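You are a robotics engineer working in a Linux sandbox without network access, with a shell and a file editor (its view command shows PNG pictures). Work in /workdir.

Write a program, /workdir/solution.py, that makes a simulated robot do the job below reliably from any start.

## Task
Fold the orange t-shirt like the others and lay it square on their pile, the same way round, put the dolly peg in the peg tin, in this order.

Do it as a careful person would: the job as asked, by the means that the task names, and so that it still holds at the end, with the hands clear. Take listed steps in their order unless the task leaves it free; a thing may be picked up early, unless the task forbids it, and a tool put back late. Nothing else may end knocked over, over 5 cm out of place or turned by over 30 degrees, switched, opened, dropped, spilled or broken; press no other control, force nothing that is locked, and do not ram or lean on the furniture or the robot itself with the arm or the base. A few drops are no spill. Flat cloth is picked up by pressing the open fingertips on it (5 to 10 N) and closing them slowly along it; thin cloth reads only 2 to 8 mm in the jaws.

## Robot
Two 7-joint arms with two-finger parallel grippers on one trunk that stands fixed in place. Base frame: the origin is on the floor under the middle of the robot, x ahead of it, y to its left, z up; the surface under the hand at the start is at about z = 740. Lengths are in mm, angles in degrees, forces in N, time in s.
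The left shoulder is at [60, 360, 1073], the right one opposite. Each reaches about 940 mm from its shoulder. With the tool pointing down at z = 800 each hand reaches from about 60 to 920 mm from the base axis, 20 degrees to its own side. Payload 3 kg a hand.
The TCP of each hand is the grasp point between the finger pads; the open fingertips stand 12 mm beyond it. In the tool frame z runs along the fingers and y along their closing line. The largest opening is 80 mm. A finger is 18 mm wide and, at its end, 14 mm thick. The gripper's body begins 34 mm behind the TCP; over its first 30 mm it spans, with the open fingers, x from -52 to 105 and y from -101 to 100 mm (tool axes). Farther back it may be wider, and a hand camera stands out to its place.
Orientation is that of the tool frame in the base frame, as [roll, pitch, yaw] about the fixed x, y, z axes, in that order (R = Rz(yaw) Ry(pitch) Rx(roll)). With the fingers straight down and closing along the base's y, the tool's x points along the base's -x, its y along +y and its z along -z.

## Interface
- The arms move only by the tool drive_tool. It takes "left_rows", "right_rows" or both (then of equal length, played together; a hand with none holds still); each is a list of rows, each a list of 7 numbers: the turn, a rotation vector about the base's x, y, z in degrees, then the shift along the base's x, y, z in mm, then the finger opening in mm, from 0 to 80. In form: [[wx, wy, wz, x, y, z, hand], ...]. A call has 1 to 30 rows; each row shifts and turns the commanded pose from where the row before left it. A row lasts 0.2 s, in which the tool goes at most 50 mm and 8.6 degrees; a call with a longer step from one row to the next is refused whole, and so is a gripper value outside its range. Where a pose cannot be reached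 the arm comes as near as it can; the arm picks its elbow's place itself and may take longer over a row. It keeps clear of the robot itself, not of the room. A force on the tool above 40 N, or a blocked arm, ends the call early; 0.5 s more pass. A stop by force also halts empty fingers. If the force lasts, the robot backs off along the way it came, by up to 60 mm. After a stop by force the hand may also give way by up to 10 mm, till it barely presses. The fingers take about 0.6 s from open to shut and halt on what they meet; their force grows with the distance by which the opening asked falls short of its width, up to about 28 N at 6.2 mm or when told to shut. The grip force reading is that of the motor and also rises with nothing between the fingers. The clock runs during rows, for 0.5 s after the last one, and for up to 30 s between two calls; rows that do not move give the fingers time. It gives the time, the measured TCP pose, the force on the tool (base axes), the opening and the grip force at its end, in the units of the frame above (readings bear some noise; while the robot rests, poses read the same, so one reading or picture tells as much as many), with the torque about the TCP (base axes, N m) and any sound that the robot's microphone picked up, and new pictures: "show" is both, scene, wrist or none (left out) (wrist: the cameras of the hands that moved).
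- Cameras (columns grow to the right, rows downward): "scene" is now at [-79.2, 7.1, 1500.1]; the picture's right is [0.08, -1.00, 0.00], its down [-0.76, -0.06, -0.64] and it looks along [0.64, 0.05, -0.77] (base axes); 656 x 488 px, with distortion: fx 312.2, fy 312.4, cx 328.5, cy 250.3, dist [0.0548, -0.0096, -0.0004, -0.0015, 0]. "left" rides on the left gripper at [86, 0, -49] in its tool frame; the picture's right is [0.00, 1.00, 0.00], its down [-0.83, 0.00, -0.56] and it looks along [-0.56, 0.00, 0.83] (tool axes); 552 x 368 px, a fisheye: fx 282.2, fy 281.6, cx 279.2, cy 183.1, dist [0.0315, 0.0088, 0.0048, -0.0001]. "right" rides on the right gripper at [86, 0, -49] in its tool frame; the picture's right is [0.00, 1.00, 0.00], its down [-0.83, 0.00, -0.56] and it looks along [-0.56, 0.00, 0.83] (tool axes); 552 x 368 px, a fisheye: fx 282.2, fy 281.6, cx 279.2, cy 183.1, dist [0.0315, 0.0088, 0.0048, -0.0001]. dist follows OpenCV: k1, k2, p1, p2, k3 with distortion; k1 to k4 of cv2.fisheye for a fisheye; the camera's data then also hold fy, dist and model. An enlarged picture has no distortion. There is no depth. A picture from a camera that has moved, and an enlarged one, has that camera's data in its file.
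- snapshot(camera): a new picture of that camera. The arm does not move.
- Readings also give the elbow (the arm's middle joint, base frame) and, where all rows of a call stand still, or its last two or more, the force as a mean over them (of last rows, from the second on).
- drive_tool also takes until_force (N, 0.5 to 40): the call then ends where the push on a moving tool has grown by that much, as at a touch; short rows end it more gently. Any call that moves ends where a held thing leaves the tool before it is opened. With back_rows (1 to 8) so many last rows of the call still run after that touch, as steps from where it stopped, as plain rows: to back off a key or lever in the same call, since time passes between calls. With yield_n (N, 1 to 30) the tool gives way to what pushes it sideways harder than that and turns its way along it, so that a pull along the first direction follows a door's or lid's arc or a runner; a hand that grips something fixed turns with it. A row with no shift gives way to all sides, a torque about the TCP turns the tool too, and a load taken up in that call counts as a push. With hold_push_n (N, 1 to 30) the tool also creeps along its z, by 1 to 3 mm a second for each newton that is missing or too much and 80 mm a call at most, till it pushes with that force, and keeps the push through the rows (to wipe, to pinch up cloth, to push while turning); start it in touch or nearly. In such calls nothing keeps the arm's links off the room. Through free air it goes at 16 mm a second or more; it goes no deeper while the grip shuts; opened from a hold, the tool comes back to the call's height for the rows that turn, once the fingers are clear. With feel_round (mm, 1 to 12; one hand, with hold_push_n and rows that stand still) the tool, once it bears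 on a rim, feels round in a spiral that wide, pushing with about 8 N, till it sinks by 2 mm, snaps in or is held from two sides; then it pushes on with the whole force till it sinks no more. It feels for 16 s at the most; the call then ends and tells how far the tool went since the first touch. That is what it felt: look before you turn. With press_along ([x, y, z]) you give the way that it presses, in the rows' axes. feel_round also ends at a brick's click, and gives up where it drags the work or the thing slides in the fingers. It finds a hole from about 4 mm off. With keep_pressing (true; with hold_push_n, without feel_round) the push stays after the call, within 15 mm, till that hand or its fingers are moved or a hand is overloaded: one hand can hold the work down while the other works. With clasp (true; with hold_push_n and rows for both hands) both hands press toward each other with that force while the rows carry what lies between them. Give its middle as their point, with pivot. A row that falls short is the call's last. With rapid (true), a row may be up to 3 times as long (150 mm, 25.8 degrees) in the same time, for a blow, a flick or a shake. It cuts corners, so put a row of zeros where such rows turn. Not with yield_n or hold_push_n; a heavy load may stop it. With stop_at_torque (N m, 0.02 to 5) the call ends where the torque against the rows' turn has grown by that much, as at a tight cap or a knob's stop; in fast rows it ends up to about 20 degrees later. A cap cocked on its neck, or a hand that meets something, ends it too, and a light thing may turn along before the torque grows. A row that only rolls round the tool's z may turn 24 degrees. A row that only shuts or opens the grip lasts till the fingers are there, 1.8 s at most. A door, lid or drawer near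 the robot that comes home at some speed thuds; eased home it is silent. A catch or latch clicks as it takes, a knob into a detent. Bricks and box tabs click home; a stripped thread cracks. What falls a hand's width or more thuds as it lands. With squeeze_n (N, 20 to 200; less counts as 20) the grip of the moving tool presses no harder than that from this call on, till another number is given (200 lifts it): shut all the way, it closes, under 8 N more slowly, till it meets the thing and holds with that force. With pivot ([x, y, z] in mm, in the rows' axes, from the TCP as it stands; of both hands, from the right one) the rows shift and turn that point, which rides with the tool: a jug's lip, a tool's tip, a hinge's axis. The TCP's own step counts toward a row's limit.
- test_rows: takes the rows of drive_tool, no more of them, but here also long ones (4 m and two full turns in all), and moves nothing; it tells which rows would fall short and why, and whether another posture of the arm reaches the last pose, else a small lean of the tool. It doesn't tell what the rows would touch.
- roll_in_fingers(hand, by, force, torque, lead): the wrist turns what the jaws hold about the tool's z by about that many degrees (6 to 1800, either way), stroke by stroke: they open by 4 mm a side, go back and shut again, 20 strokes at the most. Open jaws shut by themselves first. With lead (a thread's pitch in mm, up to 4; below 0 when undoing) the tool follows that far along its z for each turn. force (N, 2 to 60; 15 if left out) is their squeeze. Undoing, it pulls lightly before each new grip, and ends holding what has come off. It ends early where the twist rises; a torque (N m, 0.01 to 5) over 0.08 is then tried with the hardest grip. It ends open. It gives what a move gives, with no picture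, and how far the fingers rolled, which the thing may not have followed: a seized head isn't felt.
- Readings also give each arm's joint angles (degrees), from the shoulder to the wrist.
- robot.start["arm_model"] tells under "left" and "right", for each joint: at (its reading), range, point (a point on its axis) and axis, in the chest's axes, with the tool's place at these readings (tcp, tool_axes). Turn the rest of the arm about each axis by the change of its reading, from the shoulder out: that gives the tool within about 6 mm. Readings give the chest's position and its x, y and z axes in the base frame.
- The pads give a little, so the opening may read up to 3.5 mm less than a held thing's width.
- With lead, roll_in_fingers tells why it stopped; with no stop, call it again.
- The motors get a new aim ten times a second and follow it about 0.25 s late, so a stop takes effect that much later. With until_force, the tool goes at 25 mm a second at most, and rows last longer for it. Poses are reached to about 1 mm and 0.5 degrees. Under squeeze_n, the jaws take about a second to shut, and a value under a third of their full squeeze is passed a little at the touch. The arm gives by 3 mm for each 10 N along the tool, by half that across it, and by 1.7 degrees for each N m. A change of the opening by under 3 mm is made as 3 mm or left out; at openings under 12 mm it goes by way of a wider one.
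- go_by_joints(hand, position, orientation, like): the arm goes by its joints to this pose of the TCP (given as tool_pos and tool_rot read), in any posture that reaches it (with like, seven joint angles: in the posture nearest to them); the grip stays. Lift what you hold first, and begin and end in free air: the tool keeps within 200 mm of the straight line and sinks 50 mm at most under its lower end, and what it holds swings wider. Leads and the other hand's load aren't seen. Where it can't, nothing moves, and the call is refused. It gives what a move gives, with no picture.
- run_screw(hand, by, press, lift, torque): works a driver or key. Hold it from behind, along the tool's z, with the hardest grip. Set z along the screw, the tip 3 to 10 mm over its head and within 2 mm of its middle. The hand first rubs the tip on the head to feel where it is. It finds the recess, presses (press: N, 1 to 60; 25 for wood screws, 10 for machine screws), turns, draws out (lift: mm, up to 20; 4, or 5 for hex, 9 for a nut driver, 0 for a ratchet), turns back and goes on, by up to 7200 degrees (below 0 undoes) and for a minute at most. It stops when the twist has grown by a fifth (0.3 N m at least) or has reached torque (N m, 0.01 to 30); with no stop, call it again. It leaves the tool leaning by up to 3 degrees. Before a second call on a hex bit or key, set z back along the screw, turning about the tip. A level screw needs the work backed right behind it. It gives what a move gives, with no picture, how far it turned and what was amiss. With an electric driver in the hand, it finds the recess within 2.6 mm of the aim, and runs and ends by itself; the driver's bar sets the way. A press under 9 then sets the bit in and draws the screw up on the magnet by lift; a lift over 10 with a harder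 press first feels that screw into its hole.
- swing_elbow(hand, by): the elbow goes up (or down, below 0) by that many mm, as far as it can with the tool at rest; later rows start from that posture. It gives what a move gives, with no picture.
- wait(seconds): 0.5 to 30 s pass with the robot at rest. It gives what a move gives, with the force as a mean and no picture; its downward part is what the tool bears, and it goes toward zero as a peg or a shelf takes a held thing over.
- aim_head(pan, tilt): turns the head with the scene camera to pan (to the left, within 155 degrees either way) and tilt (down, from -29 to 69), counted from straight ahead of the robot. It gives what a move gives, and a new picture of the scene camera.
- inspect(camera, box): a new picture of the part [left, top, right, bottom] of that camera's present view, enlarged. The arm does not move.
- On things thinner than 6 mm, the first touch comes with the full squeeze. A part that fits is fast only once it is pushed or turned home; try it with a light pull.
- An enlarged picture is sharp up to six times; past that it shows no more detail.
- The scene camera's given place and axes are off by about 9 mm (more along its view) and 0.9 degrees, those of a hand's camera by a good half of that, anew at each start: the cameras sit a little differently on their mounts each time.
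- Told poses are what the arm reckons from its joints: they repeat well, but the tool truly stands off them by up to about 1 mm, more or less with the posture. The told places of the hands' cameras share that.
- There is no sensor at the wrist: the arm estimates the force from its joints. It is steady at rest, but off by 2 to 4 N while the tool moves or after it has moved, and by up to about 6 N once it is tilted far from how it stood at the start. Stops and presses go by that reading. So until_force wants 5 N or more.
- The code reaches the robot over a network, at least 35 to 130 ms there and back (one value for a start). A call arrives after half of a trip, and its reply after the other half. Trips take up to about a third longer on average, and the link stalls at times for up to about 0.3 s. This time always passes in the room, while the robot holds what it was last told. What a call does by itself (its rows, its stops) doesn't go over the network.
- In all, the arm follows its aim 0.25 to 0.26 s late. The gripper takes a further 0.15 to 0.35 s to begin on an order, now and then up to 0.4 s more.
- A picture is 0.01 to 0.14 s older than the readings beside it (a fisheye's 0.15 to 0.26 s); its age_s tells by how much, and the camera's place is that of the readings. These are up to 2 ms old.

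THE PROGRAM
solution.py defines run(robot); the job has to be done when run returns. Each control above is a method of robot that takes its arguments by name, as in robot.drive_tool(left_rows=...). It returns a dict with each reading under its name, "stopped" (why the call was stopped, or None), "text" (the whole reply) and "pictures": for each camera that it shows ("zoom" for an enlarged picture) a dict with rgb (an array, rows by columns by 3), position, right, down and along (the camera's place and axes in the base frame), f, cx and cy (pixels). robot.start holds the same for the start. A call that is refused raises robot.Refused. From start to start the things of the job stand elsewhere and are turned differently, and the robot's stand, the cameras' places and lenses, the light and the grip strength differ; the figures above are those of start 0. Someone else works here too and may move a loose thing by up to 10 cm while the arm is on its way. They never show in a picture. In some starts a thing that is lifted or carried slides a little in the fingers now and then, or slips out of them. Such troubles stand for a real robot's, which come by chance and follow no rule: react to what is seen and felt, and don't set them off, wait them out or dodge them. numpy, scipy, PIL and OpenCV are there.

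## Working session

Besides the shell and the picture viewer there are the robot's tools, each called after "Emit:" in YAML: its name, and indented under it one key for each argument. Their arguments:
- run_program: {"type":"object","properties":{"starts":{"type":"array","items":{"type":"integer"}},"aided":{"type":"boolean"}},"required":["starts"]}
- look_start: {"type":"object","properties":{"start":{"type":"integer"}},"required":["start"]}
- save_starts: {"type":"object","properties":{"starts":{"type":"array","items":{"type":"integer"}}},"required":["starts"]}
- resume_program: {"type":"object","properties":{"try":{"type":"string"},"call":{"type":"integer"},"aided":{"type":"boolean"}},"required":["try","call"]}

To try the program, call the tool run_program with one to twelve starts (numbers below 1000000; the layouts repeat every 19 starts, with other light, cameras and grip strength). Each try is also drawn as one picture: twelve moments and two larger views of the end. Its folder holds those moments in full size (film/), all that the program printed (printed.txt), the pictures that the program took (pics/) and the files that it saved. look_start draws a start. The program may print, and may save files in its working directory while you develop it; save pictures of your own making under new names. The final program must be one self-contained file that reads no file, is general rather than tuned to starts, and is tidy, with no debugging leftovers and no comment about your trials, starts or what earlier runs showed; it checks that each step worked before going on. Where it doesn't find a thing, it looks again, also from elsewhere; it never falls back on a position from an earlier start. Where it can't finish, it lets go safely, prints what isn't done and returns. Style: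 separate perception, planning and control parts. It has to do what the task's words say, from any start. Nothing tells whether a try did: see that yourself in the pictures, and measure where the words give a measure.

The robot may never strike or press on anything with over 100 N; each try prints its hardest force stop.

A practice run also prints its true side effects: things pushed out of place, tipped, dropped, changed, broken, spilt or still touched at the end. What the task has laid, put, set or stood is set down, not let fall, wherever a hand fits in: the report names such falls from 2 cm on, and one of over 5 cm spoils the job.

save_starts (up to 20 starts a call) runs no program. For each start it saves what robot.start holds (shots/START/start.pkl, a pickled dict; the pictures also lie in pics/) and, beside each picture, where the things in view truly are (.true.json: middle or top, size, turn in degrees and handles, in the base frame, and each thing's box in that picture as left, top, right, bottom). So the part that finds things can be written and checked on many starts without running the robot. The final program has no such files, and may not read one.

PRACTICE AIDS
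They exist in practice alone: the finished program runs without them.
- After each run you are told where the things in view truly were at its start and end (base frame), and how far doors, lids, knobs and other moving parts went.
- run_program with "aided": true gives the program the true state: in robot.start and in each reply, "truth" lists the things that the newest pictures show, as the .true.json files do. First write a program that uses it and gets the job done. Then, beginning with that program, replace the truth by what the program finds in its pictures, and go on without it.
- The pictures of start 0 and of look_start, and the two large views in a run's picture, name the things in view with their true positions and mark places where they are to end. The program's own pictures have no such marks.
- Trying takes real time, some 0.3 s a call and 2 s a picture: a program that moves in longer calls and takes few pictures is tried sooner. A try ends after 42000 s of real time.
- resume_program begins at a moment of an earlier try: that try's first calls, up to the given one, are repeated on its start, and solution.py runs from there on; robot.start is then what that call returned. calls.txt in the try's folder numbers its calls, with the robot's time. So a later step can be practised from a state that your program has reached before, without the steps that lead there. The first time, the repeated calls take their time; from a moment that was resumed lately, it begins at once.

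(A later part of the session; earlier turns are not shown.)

Emit:
run_program:
  starts: [303,304,305,306,307,308,309,310,311,312,313,314]
  aided: true

```text
start 303: the program ran to its end; ended at 352 s after 167 calls; force stops 0; side effects: none; picture: runs/047_start303/film.png
truly, at the start (base frame, mm): orange t-shirt middle [523.0, 339.0, 770.0], its own corners (two of the hem, then the upper outer ends) [[494.0, 353.0, 746.0], [484.0, 329.0, 746.0], [540.0, 250.0, 745.0], [428.0, 409.0, 745.0]], the middle of its top edge [536.0, 385.0, 745.0], 25% lying open; dolly peg middle [700.0, 282.0, 748.0], turned -138.0 degrees; peg tin top [785.0, -486.0, 744.0], turned -111.0 degrees; shallow laundry basket middle [511.0, 326.0, 765.0], turned -87.0 degrees; yellow two-by-two brick middle [416.0, 520.0, 752.0], turned 94.0 degrees; blue two-by-two brick middle [533.0, 551.0, 752.0], turned 87.0 degrees; blue two-by-four brick middle [414.0, 596.0, 752.0], turned -91.0 degrees; clear blue two-by-two brick middle [536.0, 614.0, 752.0], turned -94.0 degrees; folded green t-shirt middle [503.0, -450.0, 771.0], turned -90.0 degrees; folded red t-shirt middle [514.0, -447.0, 750.0], turned -93.0 degrees; yellow two-by-two brick middle [414.0, 671.0, 752.0], turned 86.0 degrees; yellow two-by-two brick middle [476.0, 671.0, 752.0], turned -92.0 degrees
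truly, at the end (base frame, mm): orange t-shirt middle [480.0, -451.0, 795.0], its own corners (two of the hem, then the upper outer ends) [[568.0, -437.0, 792.0], [564.0, -484.0, 792.0], [472.0, -451.0, 787.0], [463.0, -480.0, 797.0]], the middle of its top edge [601.0, -433.0, 786.0], 26% lying open; dolly peg middle [700.0, 282.0, 748.0], turned -138.0 degrees; peg tin top [785.0, -486.0, 744.0], turned -111.0 degrees; blue two-by-four brick middle [414.0, 596.0, 752.0], turned -91.0 degrees; folded green t-shirt middle [503.0, -450.0, 771.0], turned -90.0 degrees; yellow two-by-two brick middle [414.0, 671.0, 752.0], turned 86.0 degrees; yellow two-by-two brick middle [416.0, 520.0, 752.0], turned 94.0 degrees; folded red t-shirt middle [513.0, -447.0, 750.0], turned -93.0 degrees; yellow two-by-two brick middle [476.0, 671.0, 752.0], turned -92.0 degrees; clear blue two-by-two brick middle [536.0, 614.0, 752.0], turned -94.0 degrees; blue two-by-two brick middle [533.0, 551.0, 752.0], turned 87.0 degrees; black two-by-two brick middle [532.0, 673.0, 752.0], turned 94.0 degrees; peg tin middle [785.0, -486.0, 755.0], turned -111.0 degrees; red two-by-four brick middle [595.0, 654.0, 752.0], turned 91.0 degrees; grey base plate middle [501.0, 827.0, 745.0], turned 90.0 degrees

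start 304: the program ran to its end; ended at 389 s after 184 calls; force stops 0; side effects: none; picture: runs/047_start304/film.png
truly, at the start (base frame, mm): orange t-shirt middle [475.0, 360.0, 770.0], its own corners (two of the hem, then the upper outer ends) [[449.0, 379.0, 746.0], [436.0, 357.0, 746.0], [477.0, 270.0, 745.0], [394.0, 445.0, 745.0]], the middle of its top edge [497.0, 403.0, 745.0], 25% lying open; dolly peg middle [739.0, 318.0, 748.0], turned -33.0 degrees; peg tin top [719.0, -389.0, 744.0], turned -93.0 degrees; shallow laundry basket middle [461.0, 349.0, 765.0], turned -97.0 degrees; blue two-by-two brick middle [483.0, 601.0, 752.0], turned 87.0 degrees; yellow two-by-two brick middle [366.0, 570.0, 752.0], turned 94.0 degrees; folded green t-shirt middle [442.0, -390.0, 771.0], turned -88.0 degrees; folded red t-shirt middle [453.0, -385.0, 750.0], turned -90.0 degrees; clear blue two-by-two brick middle [486.0, 664.0, 752.0], turned -94.0 degrees; blue two-by-four brick middle [364.0, 646.0, 752.0], turned -91.0 degrees
truly, at the end (base frame, mm): orange t-shirt middle [413.0, -383.0, 795.0], its own corners (two of the hem, then the upper outer ends) [[495.0, -343.0, 796.0], [509.0, -410.0, 792.0], [393.0, -372.0, 793.0], [404.0, -382.0, 804.0]], the middle of its top edge [518.0, -410.0, 792.0], 27% lying open; dolly peg middle [739.0, 318.0, 748.0], turned -33.0 degrees; peg tin top [719.0, -389.0, 744.0], turned -93.0 degrees; yellow two-by-two brick middle [366.0, 570.0, 752.0], turned 94.0 degrees; blue two-by-four brick middle [364.0, 646.0, 752.0], turned -91.0 degrees; folded green t-shirt middle [442.0, -390.0, 771.0], turned -88.0 degrees; yellow two-by-two brick middle [364.0, 721.0, 752.0], turned 86.0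 degrees; folded red t-shirt middle [453.0, -385.0, 750.0], turned -90.0 degrees; yellow two-by-two brick middle [426.0, 721.0, 752.0], turned -92.0 degrees; blue two-by-two brick middle [483.0, 601.0, 752.0], turned 87.0 degrees; clear blue two-by-two brick middle [486.0, 664.0, 752.0], turned -94.0 degrees; black two-by-two brick middle [482.0, 723.0, 752.0], turned 94.0 degrees; red two-by-four brick middle [545.0, 704.0, 752.0], turned 91.0 degrees; peg tin middle [719.0, -389.0, 755.0], turned -93.0 degrees; shallow laundry basket middle [461.0, 349.0, 765.0], turned -97.0 degrees; grey base plate middle [451.0, 877.0, 745.0], turned 90.0 degrees
Setback: the shirt is not folded neatly: its size is wrong, it is not square, something sticks out, its collar is not in the middle, its front is not on top
the orange shirt does not lie neatly folded on the pile

start 305: the program ran to its end; ended at 235 s after 112 calls; force stops 0; side effects: none; picture: runs/047_start305/film.png
truly, at the start (base frame, mm): orange t-shirt middle [449.0, 224.0, 770.0], its own corners (two of the hem, then the upper outer ends) [[419.0, 236.0, 746.0], [412.0, 211.0, 746.0], [474.0, 137.0, 745.0], [348.0, 285.0, 745.0]], the middle of its top edge [458.0, 272.0, 745.0], 24% lying open; dolly peg middle [697.0, 243.0, 748.0], turned 25.0 degrees; peg tin top [655.0, -455.0, 744.0], turned -111.0 degrees; shallow laundry basket middle [438.0, 210.0, 765.0], turned -81.0 degrees; blue two-by-two brick middle [433.0, 451.0, 752.0], turned 87.0 degrees; yellow two-by-two brick middle [316.0, 420.0, 752.0], turned 94.0 degrees; clear blue two-by-two brick middle [436.0, 514.0, 752.0], turned -94.0 degrees; red two-by-four brick middle [495.0, 554.0, 752.0], turned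 91.0 degrees; blue two-by-four brick middle [314.0, 496.0, 752.0], turned -91.0 degrees; black two-by-two brick middle [432.0, 573.0, 752.0], turned 94.0 degrees
truly, at the end (base frame, mm): orange t-shirt middle [522.0, -94.0, 747.0], its own corners (two of the hem, then the upper outer ends) [[724.0, -58.0, 768.0], [730.0, -75.0, 755.0], [426.0, -89.0, 766.0], [408.0, 83.0, 745.0]], the middle of its top edge [337.0, -159.0, 742.0], 60% lying open; dolly peg middle [697.0, 243.0, 748.0], turned 25.0 degrees; peg tin top [655.0, -455.0, 744.0], turned -111.0 degrees; yellow two-by-two brick middle [314.0, 570.0, 752.0], turned 86.0 degrees; yellow two-by-two brick middle [376.0, 571.0, 752.0], turned -92.0 degrees; blue two-by-four brick middle [314.0, 496.0, 752.0], turned -91.0 degrees; black two-by-two brick middle [432.0, 573.0, 752.0], turned 94.0 degrees; clear blue two-by-two brick middle [436.0, 514.0, 752.0], turned -94.0 degrees; grey base plate middle [401.0, 727.0, 745.0], turned 90.0 degrees; yellow two-by-two brick middle [316.0, 420.0, 752.0], turned 94.0 degrees; blue two-by-two brick middle [433.0, 451.0, 752.0], turned 87.0 degrees; red two-by-four brick middle [495.0, 554.0, 752.0], turned 91.0 degrees
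Setback: a side of the shirt could not be pinched
Setback: a side of the shirt could not be pinched
Setback: a side of the shirt could not be pinched
Setback: the shirt's sides are not folded in straight
the orange shirt does not lie neatly folded on the pile

start 306: the program ran to its end; ended at 389 s after 181 calls; force stops 0; side effects: none; picture: runs/047_start306/film.png
truly, at the start (base frame, mm): orange t-shirt middle [596.0, 414.0, 770.0], its own corners (two of the hem, then the upper outer ends) [[568.0, 432.0, 746.0], [557.0, 409.0, 746.0], [604.0, 325.0, 745.0], [508.0, 494.0, 745.0]], the middle of its top edge [614.0, 460.0, 745.0], 25% lying open; dolly peg middle [740.0, 235.0, 748.0], turned -168.0 degrees; peg tin top [814.0, -405.0, 744.0], turned -77.0 degrees; shallow laundry basket middle [582.0, 403.0, 765.0], turned -93.0 degrees; yellow two-by-two brick middle [466.0, 569.0, 752.0], turned 94.0 degrees; blue two-by-two brick middle [583.0, 601.0, 752.0], turned 87.0 degrees; blue two-by-four brick middle [464.0, 646.0, 752.0], turned -91.0 degrees; clear blue two-by-two brick middle [586.0, 664.0, 752.0], turned -94.0 degrees; folded green t-shirt middle [544.0, -406.0, 771.0], turned -93.0 degrees; folded red t-shirt middle [554.0, -405.0, 750.0], turned -95.0 degrees
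truly, at the end (base frame, mm): orange t-shirt middle [525.0, -396.0, 795.0], its own corners (two of the hem, then the upper outer ends) [[600.0, -375.0, 787.0], [597.0, -438.0, 798.0], [526.0, -490.0, 784.0], [520.0, -411.0, 788.0]], the middle of its top edge [637.0, -396.0, 783.0], 27% lying open; dolly peg middle [740.0, 235.0, 748.0], turned -168.0 degrees; peg tin top [814.0, -405.0, 744.0], turned -77.0 degrees; folded green t-shirt middle [544.0, -406.0, 771.0], turned -93.0 degrees; yellow two-by-two brick middle [466.0, 569.0, 752.0], turned 94.0 degrees; blue two-by-four brick middle [464.0, 646.0, 752.0], turned -91.0 degrees; folded red t-shirt middle [554.0, -405.0, 750.0], turned -95.0 degrees; yellow two-by-two brick middle [464.0, 720.0, 752.0], turned 86.0 degrees; yellow two-by-two brick middle [526.0, 721.0, 752.0], turned -92.0 degrees; peg tin middle [814.0, -405.0, 755.0], turned -77.0 degrees; blue two-by-two brick middle [583.0, 601.0, 752.0], turned 87.0 degrees; clear blue two-by-two brick middle [586.0, 664.0, 752.0], turned -94.0 degrees; black two-by-two brick middle [582.0, 723.0, 752.0], turned 94.0 degrees

start 307: the program ran to its end; ended at 467 s after 182 calls; force stops 0; side effects: none; picture: runs/047_start307/film.png
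truly, at the start (base frame, mm): orange t-shirt middle [499.0, 87.0, 770.0], its own corners (two of the hem, then the upper outer ends) [[468.0, 99.0, 746.0], [461.0, 74.0, 746.0], [523.0, 0.0, 745.0], [397.0, 148.0, 745.0]], the middle of its top edge [508.0, 134.0, 745.0], 25% lying open; dolly peg middle [774.0, 2.0, 748.0], turned -132.0 degrees; peg tin top [745.0, -639.0, 744.0], turned -110.0 degrees; shallow laundry basket middle [488.0, 73.0, 765.0], turned -82.0 degrees; blue two-by-two brick middle [483.0, 301.0, 752.0], turned 87.0 degrees; clear blue two-by-two brick middle [486.0, 364.0, 752.0], turned -94.0 degrees; red two-by-four brick middle [545.0, 404.0, 752.0], turned 91.0 degrees; yellow two-by-two brick middle [366.0, 270.0, 752.0], turned 94.0 degrees; black two-by-two brick middle [482.0, 423.0, 752.0], turned 94.0 degrees; leaflet middle [774.0, 515.0, 873.0], turned -90.0 degrees; blue two-by-four brick middle [364.0, 346.0, 752.0], turned -91.0 degrees; yellow two-by-two brick middle [426.0, 421.0, 752.0], turned -92.0 degrees
truly, at the end (base frame, mm): orange t-shirt middle [582.0, -338.0, 748.0], its own corners (two of the hem, then the upper outer ends) [[462.0, -346.0, 750.0], [581.0, -75.0, 742.0], [384.0, -279.0, 754.0], [756.0, -528.0, 753.0]], the middle of its top edge [540.0, -484.0, 742.0], 59% lying open; dolly peg middle [774.0, 2.0, 748.0], turned -132.0 degrees; peg tin top [745.0, -639.0, 744.0], turned -110.0 degrees; peg tin middle [745.0, -639.0, 755.0], turned -110.0 degrees; shallow laundry basket middle [488.0, 73.0, 765.0], turned -82.0 degrees; leaflet middle [986.0, -475.0, 873.0], turned 90.0 degrees; folded red t-shirt middle [456.0, -718.0, 750.0], turned -91.0 degrees; folded green t-shirt middle [446.0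, -722.0, 771.0], turned -88.0 degrees; blue two-by-two brick middle [483.0, 301.0, 752.0], turned 87.0 degrees; yellow two-by-two brick middle [366.0, 270.0, 752.0], turned 94.0 degrees; vane rack middle [1207.0, -570.0, 753.0], turned 90.0 degrees

start 308: the program ran to its end; ended at 340 s after 162 calls; force stops 0; side effects: none; picture: runs/047_start308/film.png
truly, at the start (base frame, mm): orange t-shirt middle [424.0, 53.0, 770.0], its own corners (two of the hem, then the upper outer ends) [[396.0, 70.0, 746.0], [385.0, 47.0, 746.0], [434.0, -36.0, 745.0], [335.0, 131.0, 745.0]], the middle of its top edge [441.0, 99.0, 745.0], 25% lying open; dolly peg middle [650.0, -79.0, 748.0], turned -1.0 degrees; peg tin top [698.0, -648.0, 744.0], turned -93.0 degrees; shallow laundry basket middle [411.0, 41.0, 765.0], turned -91.0 degrees; blue two-by-two brick middle [433.0, 251.0, 752.0], turned 87.0 degrees; clear blue two-by-two brick middle [436.0, 314.0, 752.0], turned -94.0 degrees; yellow two-by-two brick middle [316.0, 220.0, 752.0], turned 94.0 degrees; red two-by-four brick middle [495.0, 354.0, 752.0], turned 91.0 degrees; blue two-by-four brick middle [314.0, 296.0, 752.0], turned -91.0 degrees; black two-by-two brick middle [432.0, 373.0, 752.0], turned 94.0 degrees
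truly, at the end (base frame, mm): orange t-shirt middle [388.0, -738.0, 795.0], its own corners (two of the hem, then the upper outer ends) [[465.0, -720.0, 793.0], [465.0, -751.0, 797.0], [404.0, -798.0, 791.0], [408.0, -766.0, 808.0]], the middle of its top edge [498.0, -727.0, 783.0], 25% lying open; dolly peg middle [650.0, -79.0, 748.0], turned -1.0 degrees; peg tin top [698.0, -648.0, 744.0], turned -93.0 degrees; folded green t-shirt middle [401.0, -740.0, 771.0], turned -87.0 degrees; grey base plate middle [401.0, 527.0, 745.0], turned 90.0 degrees; folded red t-shirt middle [412.0, -734.0, 750.0], turned -89.0 degrees; yellow two-by-two brick middle [314.0, 370.0, 752.0], turned 86.0 degrees; yellow two-by-two brick middle [376.0, 371.0, 752.0], turned -92.0 degrees; black two-by-two brick middle [432.0, 373.0, 752.0], turned 94.0 degrees; blue two-by-four brick middle [314.0, 296.0, 752.0], turned -91.0 degrees; peg tin middle [698.0, -648.0, 755.0], turned -93.0 degrees; red two-by-four brick middle [495.0, 354.0, 752.0], turned 91.0 degrees; clear blue two-by-two brick middle [436.0, 314.0, 752.0], turned -94.0 degrees

start 309: the program ran to its end; ended at 404 s after 190 calls; force stops 1, the hardest at 54 N; side effects: none; picture: runs/047_start309/film.png
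truly, at the start (base frame, mm): orange t-shirt middle [421.0, 205.0, 770.0], its own corners (two of the hem, then the upper outer ends) [[396.0, 225.0, 746.0], [382.0, 203.0, 746.0], [420.0, 115.0, 745.0], [343.0, 293.0, 745.0]], the middle of its top edge [444.0, 248.0, 745.0], 24% lying open; dolly peg middle [602.0, 137.0, 748.0], turned -119.0 degrees; peg tin top [629.0, -454.0, 744.0], turned -100.0 degrees; shallow laundry basket middle [407.0, 194.0, 765.0], turned -99.0 degrees; blue two-by-two brick middle [433.0, 451.0, 752.0], turned 87.0 degrees; clear blue two-by-two brick middle [436.0, 514.0, 752.0], turned -94.0 degrees; red two-by-four brick middle [496.0, 554.0, 752.0], turned 91.0 degrees; peg tin middle [629.0, -454.0, 755.0], turned -100.0 degrees
truly, at the end (base frame, mm): orange t-shirt middle [381.0, -569.0, 794.0], its own corners (two of the hem, then the upper outer ends) [[476.0, -569.0, 789.0], [449.0, -620.0, 799.0], [412.0, -540.0, 802.0], [377.0, -495.0, 795.0]], the middle of its top edge [492.0, -568.0, 783.0], 27% lying open; dolly peg middle [602.0, 137.0, 748.0], turned -119.0 degrees; peg tin top [629.0, -454.0, 744.0], turned -100.0 degrees; yellow two-by-two brick middle [314.0, 570.0, 752.0], turned 86.0 degrees; yellow two-by-two brick middle [376.0, 571.0, 752.0], turned -92.0 degrees; blue two-by-four brick middle [314.0, 496.0, 752.0], turned -91.0 degrees; folded green t-shirt middle [399.0, -563.0, 771.0], turned -92.0 degrees; black two-by-two brick middle [432.0, 573.0, 752.0], turned 94.0 degrees; clear blue two-by-two brick middle [436.0, 514.0, 752.0], turned -94.0 degrees; folded red t-shirt middle [409.0, -562.0, 750.0], turned -95.0 degrees; grey base plate middle [401.0, 727.0, 745.0], turned 90.0 degrees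; yellow two-by-two brick middle [316.0, 419.0, 752.0], turned 94.0 degrees; blue two-by-two brick middle [433.0, 451.0, 752.0], turned 87.0 degrees; red two-by-four brick middle [496.0, 554.0, 752.0], turned 91.0 degrees; peg tin middle [629.0, -454.0, 755.0], turned -100.0 degrees
Setback: stopped in row 8 (right hand): the force on the tool passed its limit at 54 N (the readings are from after the stop); the commanded pose is now the measured one

start 310: the program ran to its end; ended at 367 s after 168 calls; force stops 0; side effects: none; picture: runs/047_start310/film.png
truly, at the start (base frame, mm): orange t-shirt middle [565.0, 412.0, 770.0], its own corners (two of the hem, then the upper outer ends) [[535.0, 426.0, 746.0], [527.0, 402.0, 746.0], [585.0, 324.0, 745.0], [468.0, 479.0, 745.0]], the middle of its top edge [577.0, 459.0, 745.0], 25% lying open; dolly peg middle [760.0, 419.0, 748.0], turned 105.0 degrees; peg tin top [856.0, -358.0, 744.0], turned -79.0 degrees; shallow laundry basket middle [553.0, 399.0, 765.0], turned -85.0 degrees; yellow two-by-two brick middle [466.0, 569.0, 752.0], turned 94.0 degrees; blue two-by-two brick middle [583.0, 601.0, 752.0], turned 87.0 degrees; blue two-by-four brick middle [464.0, 646.0, 752.0], turned -91.0 degrees; clear blue two-by-two brick middle [586.0, 664.0, 752.0], turned -94.0 degrees; yellow two-by-two brick middle [526.0, 721.0, 752.0], turned -92.0 degrees; red two-by-four brick middle [646.0, 704.0, 752.0], turned 91.0 degrees; black two-by-two brick middle [582.0, 723.0, 752.0], turned 94.0 degrees; yellow two-by-two brick middle [464.0, 720.0, 752.0], turned 86.0 degrees
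truly, at the end (base frame, mm): orange t-shirt middle [521.0, -402.0, 795.0], its own corners (two of the hem, then the upper outer ends) [[591.0, -379.0, 790.0], [605.0, -425.0, 791.0], [523.0, -368.0, 787.0], [548.0, -419.0, 800.0]], the middle of its top edge [638.0, -388.0, 783.0], 27% lying open; dolly peg middle [760.0, 419.0, 748.0], turned 105.0 degrees; peg tin top [856.0, -358.0, 744.0], turned -79.0 degrees; folded green t-shirt middle [540.0, -402.0, 771.0], turned -88.0 degrees; yellow two-by-two brick middle [466.0, 569.0, 752.0], turned 94.0 degrees; blue two-by-four brick middle [464.0, 646.0, 752.0], turned -91.0 degrees; folded red t-shirt middle [551.0, -397.0, 750.0], turned -90.0 degrees; yellow two-by-two brick middle [464.0, 720.0, 752.0], turned 86.0 degrees; yellow two-by-two brick middle [526.0, 721.0, 752.0], turned -92.0 degrees; blue two-by-two brick middle [583.0, 601.0, 752.0], turned 87.0 degrees; clear blue two-by-two brick middle [586.0, 664.0, 752.0], turned -94.0 degrees; black two-by-two brick middle [582.0, 723.0, 752.0], turned 94.0 degrees; peg tin middle [856.0, -358.0, 755.0], turned -79.0 degrees; shallow laundry basket middle [553.0, 399.0, 765.0], turned -85.0 degrees
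Setback: the shirt does not lie square on the pile
the orange shirt does not lie neatly folded on the pile

start 311: the program ran to its end; ended at 346 s after 165 calls; force stops 0; side effects: none; picture: runs/047_start311/film.png
truly, at the start (base frame, mm): orange t-shirt middle [542.0, 218.0, 770.0], its own corners (two of the hem, then the upper outer ends) [[512.0, 230.0, 746.0], [504.0, 205.0, 746.0], [566.0, 131.0, 745.0], [441.0, 280.0, 745.0]], the middle of its top edge [551.0, 265.0, 745.0], 25% lying open; dolly peg middle [803.0, 256.0, 748.0], turned -41.0 degrees; peg tin top [763.0, -512.0, 744.0], turned -63.0 degrees; blue two-by-two brick middle [533.0, 451.0, 752.0], turned 87.0 degrees; shallow laundry basket middle [531.0, 204.0, 765.0], turned -82.0 degrees; yellow two-by-two brick middle [416.0, 420.0, 752.0], turned 94.0 degrees; clear blue two-by-two brick middle [536.0, 514.0, 752.0], turned -94.0 degrees; blue two-by-four brick middle [414.0, 496.0, 752.0], turned -91.0 degrees; red two-by-four brick middle [595.0, 554.0, 752.0], turned 91.0 degrees; black two-by-two brick middle [532.0, 573.0, 752.0], turned 94.0 degrees; yellow two-by-two brick middle [476.0, 571.0, 752.0], turned -92.0 degrees; yellow two-by-two brick middle [414.0, 571.0, 752.0], turned 86.0 degrees; folded green t-shirt middle [496.0, -548.0, 771.0], turned -85.0 degrees; folded red t-shirt middle [508.0, -541.0, 750.0], turned -88.0 degrees
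truly, at the end (base frame, mm): orange t-shirt middle [476.0, -552.0, 797.0], its own corners (two of the hem, then the upper outer ends) [[549.0, -534.0, 792.0], [545.0, -583.0, 791.0], [507.0, -553.0, 789.0], [446.0, -511.0, 792.0]], the middle of its top edge [600.0, -548.0, 783.0], 27% lying open; dolly peg middle [803.0, 256.0, 748.0], turned -41.0 degrees; peg tin top [763.0, -512.0, 744.0], turned -63.0 degrees; yellow two-by-two brick middle [414.0, 571.0, 752.0], turned 86.0 degrees; folded green t-shirt middle [496.0, -549.0, 771.0], turned -85.0 degrees; blue two-by-four brick middle [414.0, 496.0, 752.0], turned -91.0 degrees; folded red t-shirt middle [508.0, -541.0, 750.0], turned -88.0 degrees; yellow two-by-two brick middle [476.0, 571.0, 752.0], turned -92.0 degrees; yellow two-by-two brick middle [416.0, 420.0, 752.0], turned 94.0 degrees; black two-by-two brick middle [532.0, 573.0, 752.0], turned 94.0 degrees; grey base plate middle [501.0, 727.0, 745.0], turned 90.0 degrees; clear blue two-by-two brick middle [536.0, 514.0, 752.0], turned -94.0 degrees; blue two-by-two brick middle [533.0, 451.0, 752.0], turned 87.0 degrees; peg tin middle [763.0, -512.0, 755.0], turned -63.0 degrees; red two-by-four brick middle [595.0, 554.0, 752.0], turned 91.0 degrees

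start 312: the program ran to its end; ended at 362 s after 167 calls; force stops 0; side effects: none; picture: runs/047_start312/film.png
truly, at the start (base frame, mm): orange t-shirt middle [494.0, 347.0, 770.0], its own corners (two of the hem, then the upper outer ends) [[461.0, 349.0, 746.0], [462.0, 323.0, 746.0], [545.0, 273.0, 745.0], [378.0, 373.0, 745.0]], the middle of its top edge [487.0, 395.0, 745.0], 25% lying open; dolly peg middle [754.0, 283.0, 748.0], turned -119.0 degrees; peg tin top [770.0, -360.0, 744.0], turned -61.0 degrees; shallow laundry basket middle [488.0, 330.0, 765.0], turned -63.0 degrees; blue two-by-two brick middle [483.0, 601.0, 752.0], turned 87.0 degrees; yellow two-by-two brick middle [366.0, 569.0, 752.0], turned 94.0 degrees; peg tin middle [770.0, -360.0, 755.0], turned -61.0 degrees; clear blue two-by-two brick middle [486.0, 664.0, 752.0], turned -94.0 degrees; blue two-by-four brick middle [364.0, 646.0, 752.0], turned -91.0 degrees; leaflet middle [986.0, -175.0, 873.0], turned 90.0 degrees; folded green t-shirt middle [446.0, -371.0, 771.0], turned -90.0 degrees; red two-by-four brick middle [546.0, 704.0, 752.0], turned 91.0 degrees; folded red t-shirt middle [456.0, -368.0, 750.0], turned -92.0 degrees; black two-by-two brick middle [482.0, 723.0, 752.0], turned 94.0 degrees; yellow two-by-two brick middle [426.0, 721.0, 752.0], turned -92.0 degrees; yellow two-by-two brick middle [364.0, 720.0, 752.0], turned 86.0 degrees
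truly, at the end (base frame, mm): orange t-shirt middle [429.0, -375.0, 796.0], its own corners (two of the hem, then the upper outer ends) [[494.0, -368.0, 789.0], [510.0, -386.0, 794.0], [380.0, -353.0, 786.0], [482.0, -428.0, 797.0]], the middle of its top edge [542.0, -365.0, 783.0], 26% lying open; dolly peg middle [763.0, 340.0, 748.0], turned -121.0 degrees; peg tin top [770.0, -360.0, 744.0], turned -61.0 degrees; yellow two-by-two brick middle [366.0, 569.0, 752.0], turned 94.0 degrees; blue two-by-four brick middle [364.0, 646.0, 752.0], turned -91.0 degrees; folded green t-shirt middle [446.0, -371.0, 771.0], turned -90.0 degrees; yellow two-by-two brick middle [364.0, 720.0, 752.0], turned 86.0 degrees; folded red t-shirt middle [456.0, -368.0, 750.0], turned -92.0 degrees; yellow two-by-two brick middle [426.0, 721.0, 752.0], turned -92.0 degrees; blue two-by-two brick middle [483.0, 601.0, 752.0], turned 87.0 degrees; clear blue two-by-two brick middle [486.0, 664.0, 752.0], turned -94.0 degrees; black two-by-two brick middle [482.0, 723.0, 752.0], turned 94.0 degrees; red two-by-four brick middle [546.0, 704.0, 752.0], turned 91.0 degrees; peg tin middle [770.0, -360.0, 755.0], turned -61.0 degrees; grey base plate middle [451.0, 877.0, 745.0], turned 90.0 degrees

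start 313: the program ran to its end; ended at 386 s after 180 calls; force stops 0; side effects: none; picture: runs/047_start313/film.png
truly, at the start (base frame, mm): orange t-shirt middle [500.0, 490.0, 770.0], its own corners (two of the hem, then the upper outer ends) [[467.0, 490.0, 746.0], [469.0, 464.0, 746.0], [553.0, 417.0, 745.0], [383.0, 512.0, 745.0]], the middle of its top edge [492.0, 537.0, 745.0], 25% lying open; dolly peg middle [718.0, 358.0, 748.0], turned 101.0 degrees; peg tin top [659.0, -276.0, 744.0], turned -54.0 degrees; shallow laundry basket middle [494.0, 472.0, 765.0], turned -61.0 degrees; yellow two-by-two brick middle [316.0, 669.0, 752.0], turned 94.0 degrees; blue two-by-two brick middle [433.0, 701.0, 752.0], turned 87.0 degrees; clear blue two-by-two brick middle [436.0, 764.0, 752.0], turned -94.0 degrees; blue two-by-four brick middle [314.0, 746.0, 752.0], turned -91.0 degrees; red two-by-four brick middle [496.0, 804.0, 752.0], turned 91.0 degrees; yellow two-by-two brick middle [376.0, 821.0, 752.0], turned -92.0 degrees; black two-by-two brick middle [432.0, 823.0, 752.0], turned 94.0 degrees; yellow two-by-two brick middle [314.0, 820.0, 752.0], turned 86.0 degrees
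truly, at the end (base frame, mm): orange t-shirt middle [373.0, -292.0, 796.0], its own corners (two of the hem, then the upper outer ends) [[440.0, -277.0, 790.0], [460.0, -323.0, 793.0], [340.0, -340.0, 798.0], [376.0, -236.0, 794.0]], the middle of its top edge [490.0, -293.0, 783.0], 24% lying open; dolly peg middle [718.0, 358.0, 748.0], turned 101.0 degrees; peg tin top [659.0, -276.0, 744.0], turned -54.0 degrees; yellow two-by-two brick middle [316.0, 669.0, 752.0], turned 94.0 degrees; folded green t-shirt middle [393.0, -287.0, 771.0], turned -91.0 degrees; blue two-by-four brick middle [314.0, 746.0, 752.0], turned -91.0 degrees; blue two-by-two brick middle [433.0, 701.0, 752.0], turned 87.0 degrees; folded red t-shirt middle [403.0, -285.0, 750.0], turned -94.0 degrees; clear blue two-by-two brick middle [436.0, 764.0, 752.0], turned -94.0 degrees; yellow two-by-two brick middle [314.0, 820.0, 752.0], turned 86.0 degrees; yellow two-by-two brick middle [376.0, 821.0, 752.0], turned -92.0 degrees; shallow laundry basket middle [494.0, 472.0, 765.0], turned -61.0 degrees; black two-by-two brick middle [432.0, 823.0, 752.0], turned 94.0 degrees; red two-by-four brick middle [496.0, 804.0, 752.0], turned 91.0 degrees

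start 314: the program ran to its end; ended at 361 s after 167 calls; force stops 0; side effects: none; picture: runs/047_start314/film.png
truly, at the start (base frame, mm): orange t-shirt middle [567.0, 354.0, 770.0], its own corners (two of the hem, then the upper outer ends) [[537.0, 368.0, 746.0], [529.0, 343.0, 746.0], [588.0, 266.0, 745.0], [469.0, 420.0, 745.0]], the middle of its top edge [578.0, 401.0, 745.0], 25% lying open; dolly peg middle [760.0, 307.0, 748.0], turned 47.0 degrees; peg tin top [864.0, -400.0, 744.0], turned -108.0 degrees; shallow laundry basket middle [555.0, 341.0, 765.0], turned -84.0 degrees; yellow two-by-two brick middle [466.0, 569.0, 752.0], turned 94.0 degrees
truly, at the end (base frame, mm): orange t-shirt middle [513.0, -418.0, 796.0], its own corners (two of the hem, then the upper outer ends) [[586.0, -383.0, 790.0], [595.0, -430.0, 797.0], [504.0, -398.0, 787.0], [554.0, -397.0, 790.0]], the middle of its top edge [628.0, -429.0, 783.0], 27% lying open; dolly peg middle [760.0, 307.0, 748.0], turned 47.0 degrees; peg tin top [864.0, -400.0, 744.0], turned -108.0 degrees; folded green t-shirt middle [539.0, -413.0, 771.0], turned -89.0 degrees; yellow two-by-two brick middle [466.0, 569.0, 752.0], turned 94.0 degrees; blue two-by-four brick middle [464.0, 646.0, 752.0], turned -91.0 degrees; folded red t-shirt middle [550.0, -409.0, 750.0], turned -91.0 degrees; yellow two-by-two brick middle [464.0, 720.0, 752.0], turned 86.0 degrees; yellow two-by-two brick middle [526.0, 721.0, 752.0], turned -92.0 degrees; blue two-by-two brick middle [583.0, 601.0, 752.0], turned 87.0 degrees; clear blue two-by-two brick middle [586.0, 664.0, 752.0], turned -94.0 degrees; black two-by-two brick middle [582.0, 723.0, 752.0], turned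 94.0 degrees; peg tin middle [864.0, -400.0, 755.0], turned -108.0 degrees
Setback: the shirt is not folded neatly: its collar is not in the middle
the orange shirt does not lie neatly folded on the pile
```

```bash
cd /workdir && ls && ls src dev && wc -l src/*.py && diff <(cat src/*.py) dev/solution_046.py
```

```text
__pycache__
dev
pics
runs
shots
solution.py
src
start0
views
dev:
at.py
base.py
basket.py
cols.py
e1.py
e10.py
e11.py
e12.py
e13.py
e2.py
e3.py
e4.py
e5.py
e6.py
e7.py
e8.py
e9.py
ed.py
ends.py
final.py
fold.sh
green.py
grow.py
half.py
half2.py
hangs.py
held.py
hook.py
hp.py
hp2.py
key.py
last.py
last.sh
lay.py
lays.py
mk.sh
mock.py
mont.py
pick.py
raw.py
refit.py
rows.py
s1.py
s2.py
s3.py
s4.py
s5.py
s6.py
s7.py
shear.py
sleeves.py
solution_046.py
states.py
story.py
sum.sh
t1.py
t10.py
t11.py
t12.py
t13.py
t13b.py
t14.py
t2.py
t3.py
t4.py
t5.py
t6.py
t7.py
t8.py
t9.py
tidy.py
unused.py
up.sh
vpick.py
widths.py

src:
a_common.py
b1_view.py
b2_things.py
b3_shirt.py
b4_slab.py
c1_plan.py
c2_fold.py
d1_arms.py
e1_unfold.py
e2_fold.py
   87 src/a_common.py
  122 src/b1_view.py
  145 src/b2_things.py
  220 src/b3_shirt.py
  105 src/b4_slab.py
  307 src/c1_plan.py
  160 src/c2_fold.py
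  219 src/d1_arms.py
  142 src/e1_unfold.py
  251 src/e2_fold.py
 1758 total
989,990c989,990
< # How far within the pile's width the creases lie: they spread later, and the upper half is to cover the hem.
< SLEEVE_INSET, HEM_INSET = 7.0, 10.0
---
> # The sides are folded in farther at the hem, so that the upper half will cover it.
> TAPER = 4.0
1010c1010
<         place, reach, crease = hem - 22, HEM[1], half_width - HEM_INSET
---
>         place, reach, crease = hem - 22, HEM[1], half_width - TAPER - 4
1014c1014
<         place, reach, crease = max(place, tip[0]) - 24, min(reach, tip[1] + 35, CUFF[1] + 3), half_width - SLEEVE_INSET
---
>         place, reach, crease = max(place, tip[0]) - 15, min(reach, tip[1] + 35, CUFF[1] + 3), half_width - 3
1067c1067
<         for hand, pose in parted(level, 58.0 - 40.0 * share, lean=3.0).items():
---
>         for hand, pose in parted(level, 40.0 - 22.0 * share, lean=3.0).items():
1527c1527
<         for side, other_half in ((first, HEM[1] - 4), (-first, half_width - HEM_INSET + 3)):
---
>         for side, other_half in ((first, HEM[1] - 4), (-first, half_width - TAPER - 1)):
1565c1565
<         offset = 9 * np.sign(self.pile.frame.from_table(strip.frame.origin)[1])
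---
>         offset = 12 * np.sign(self.pile.frame.from_table(strip.frame.origin)[1])
```

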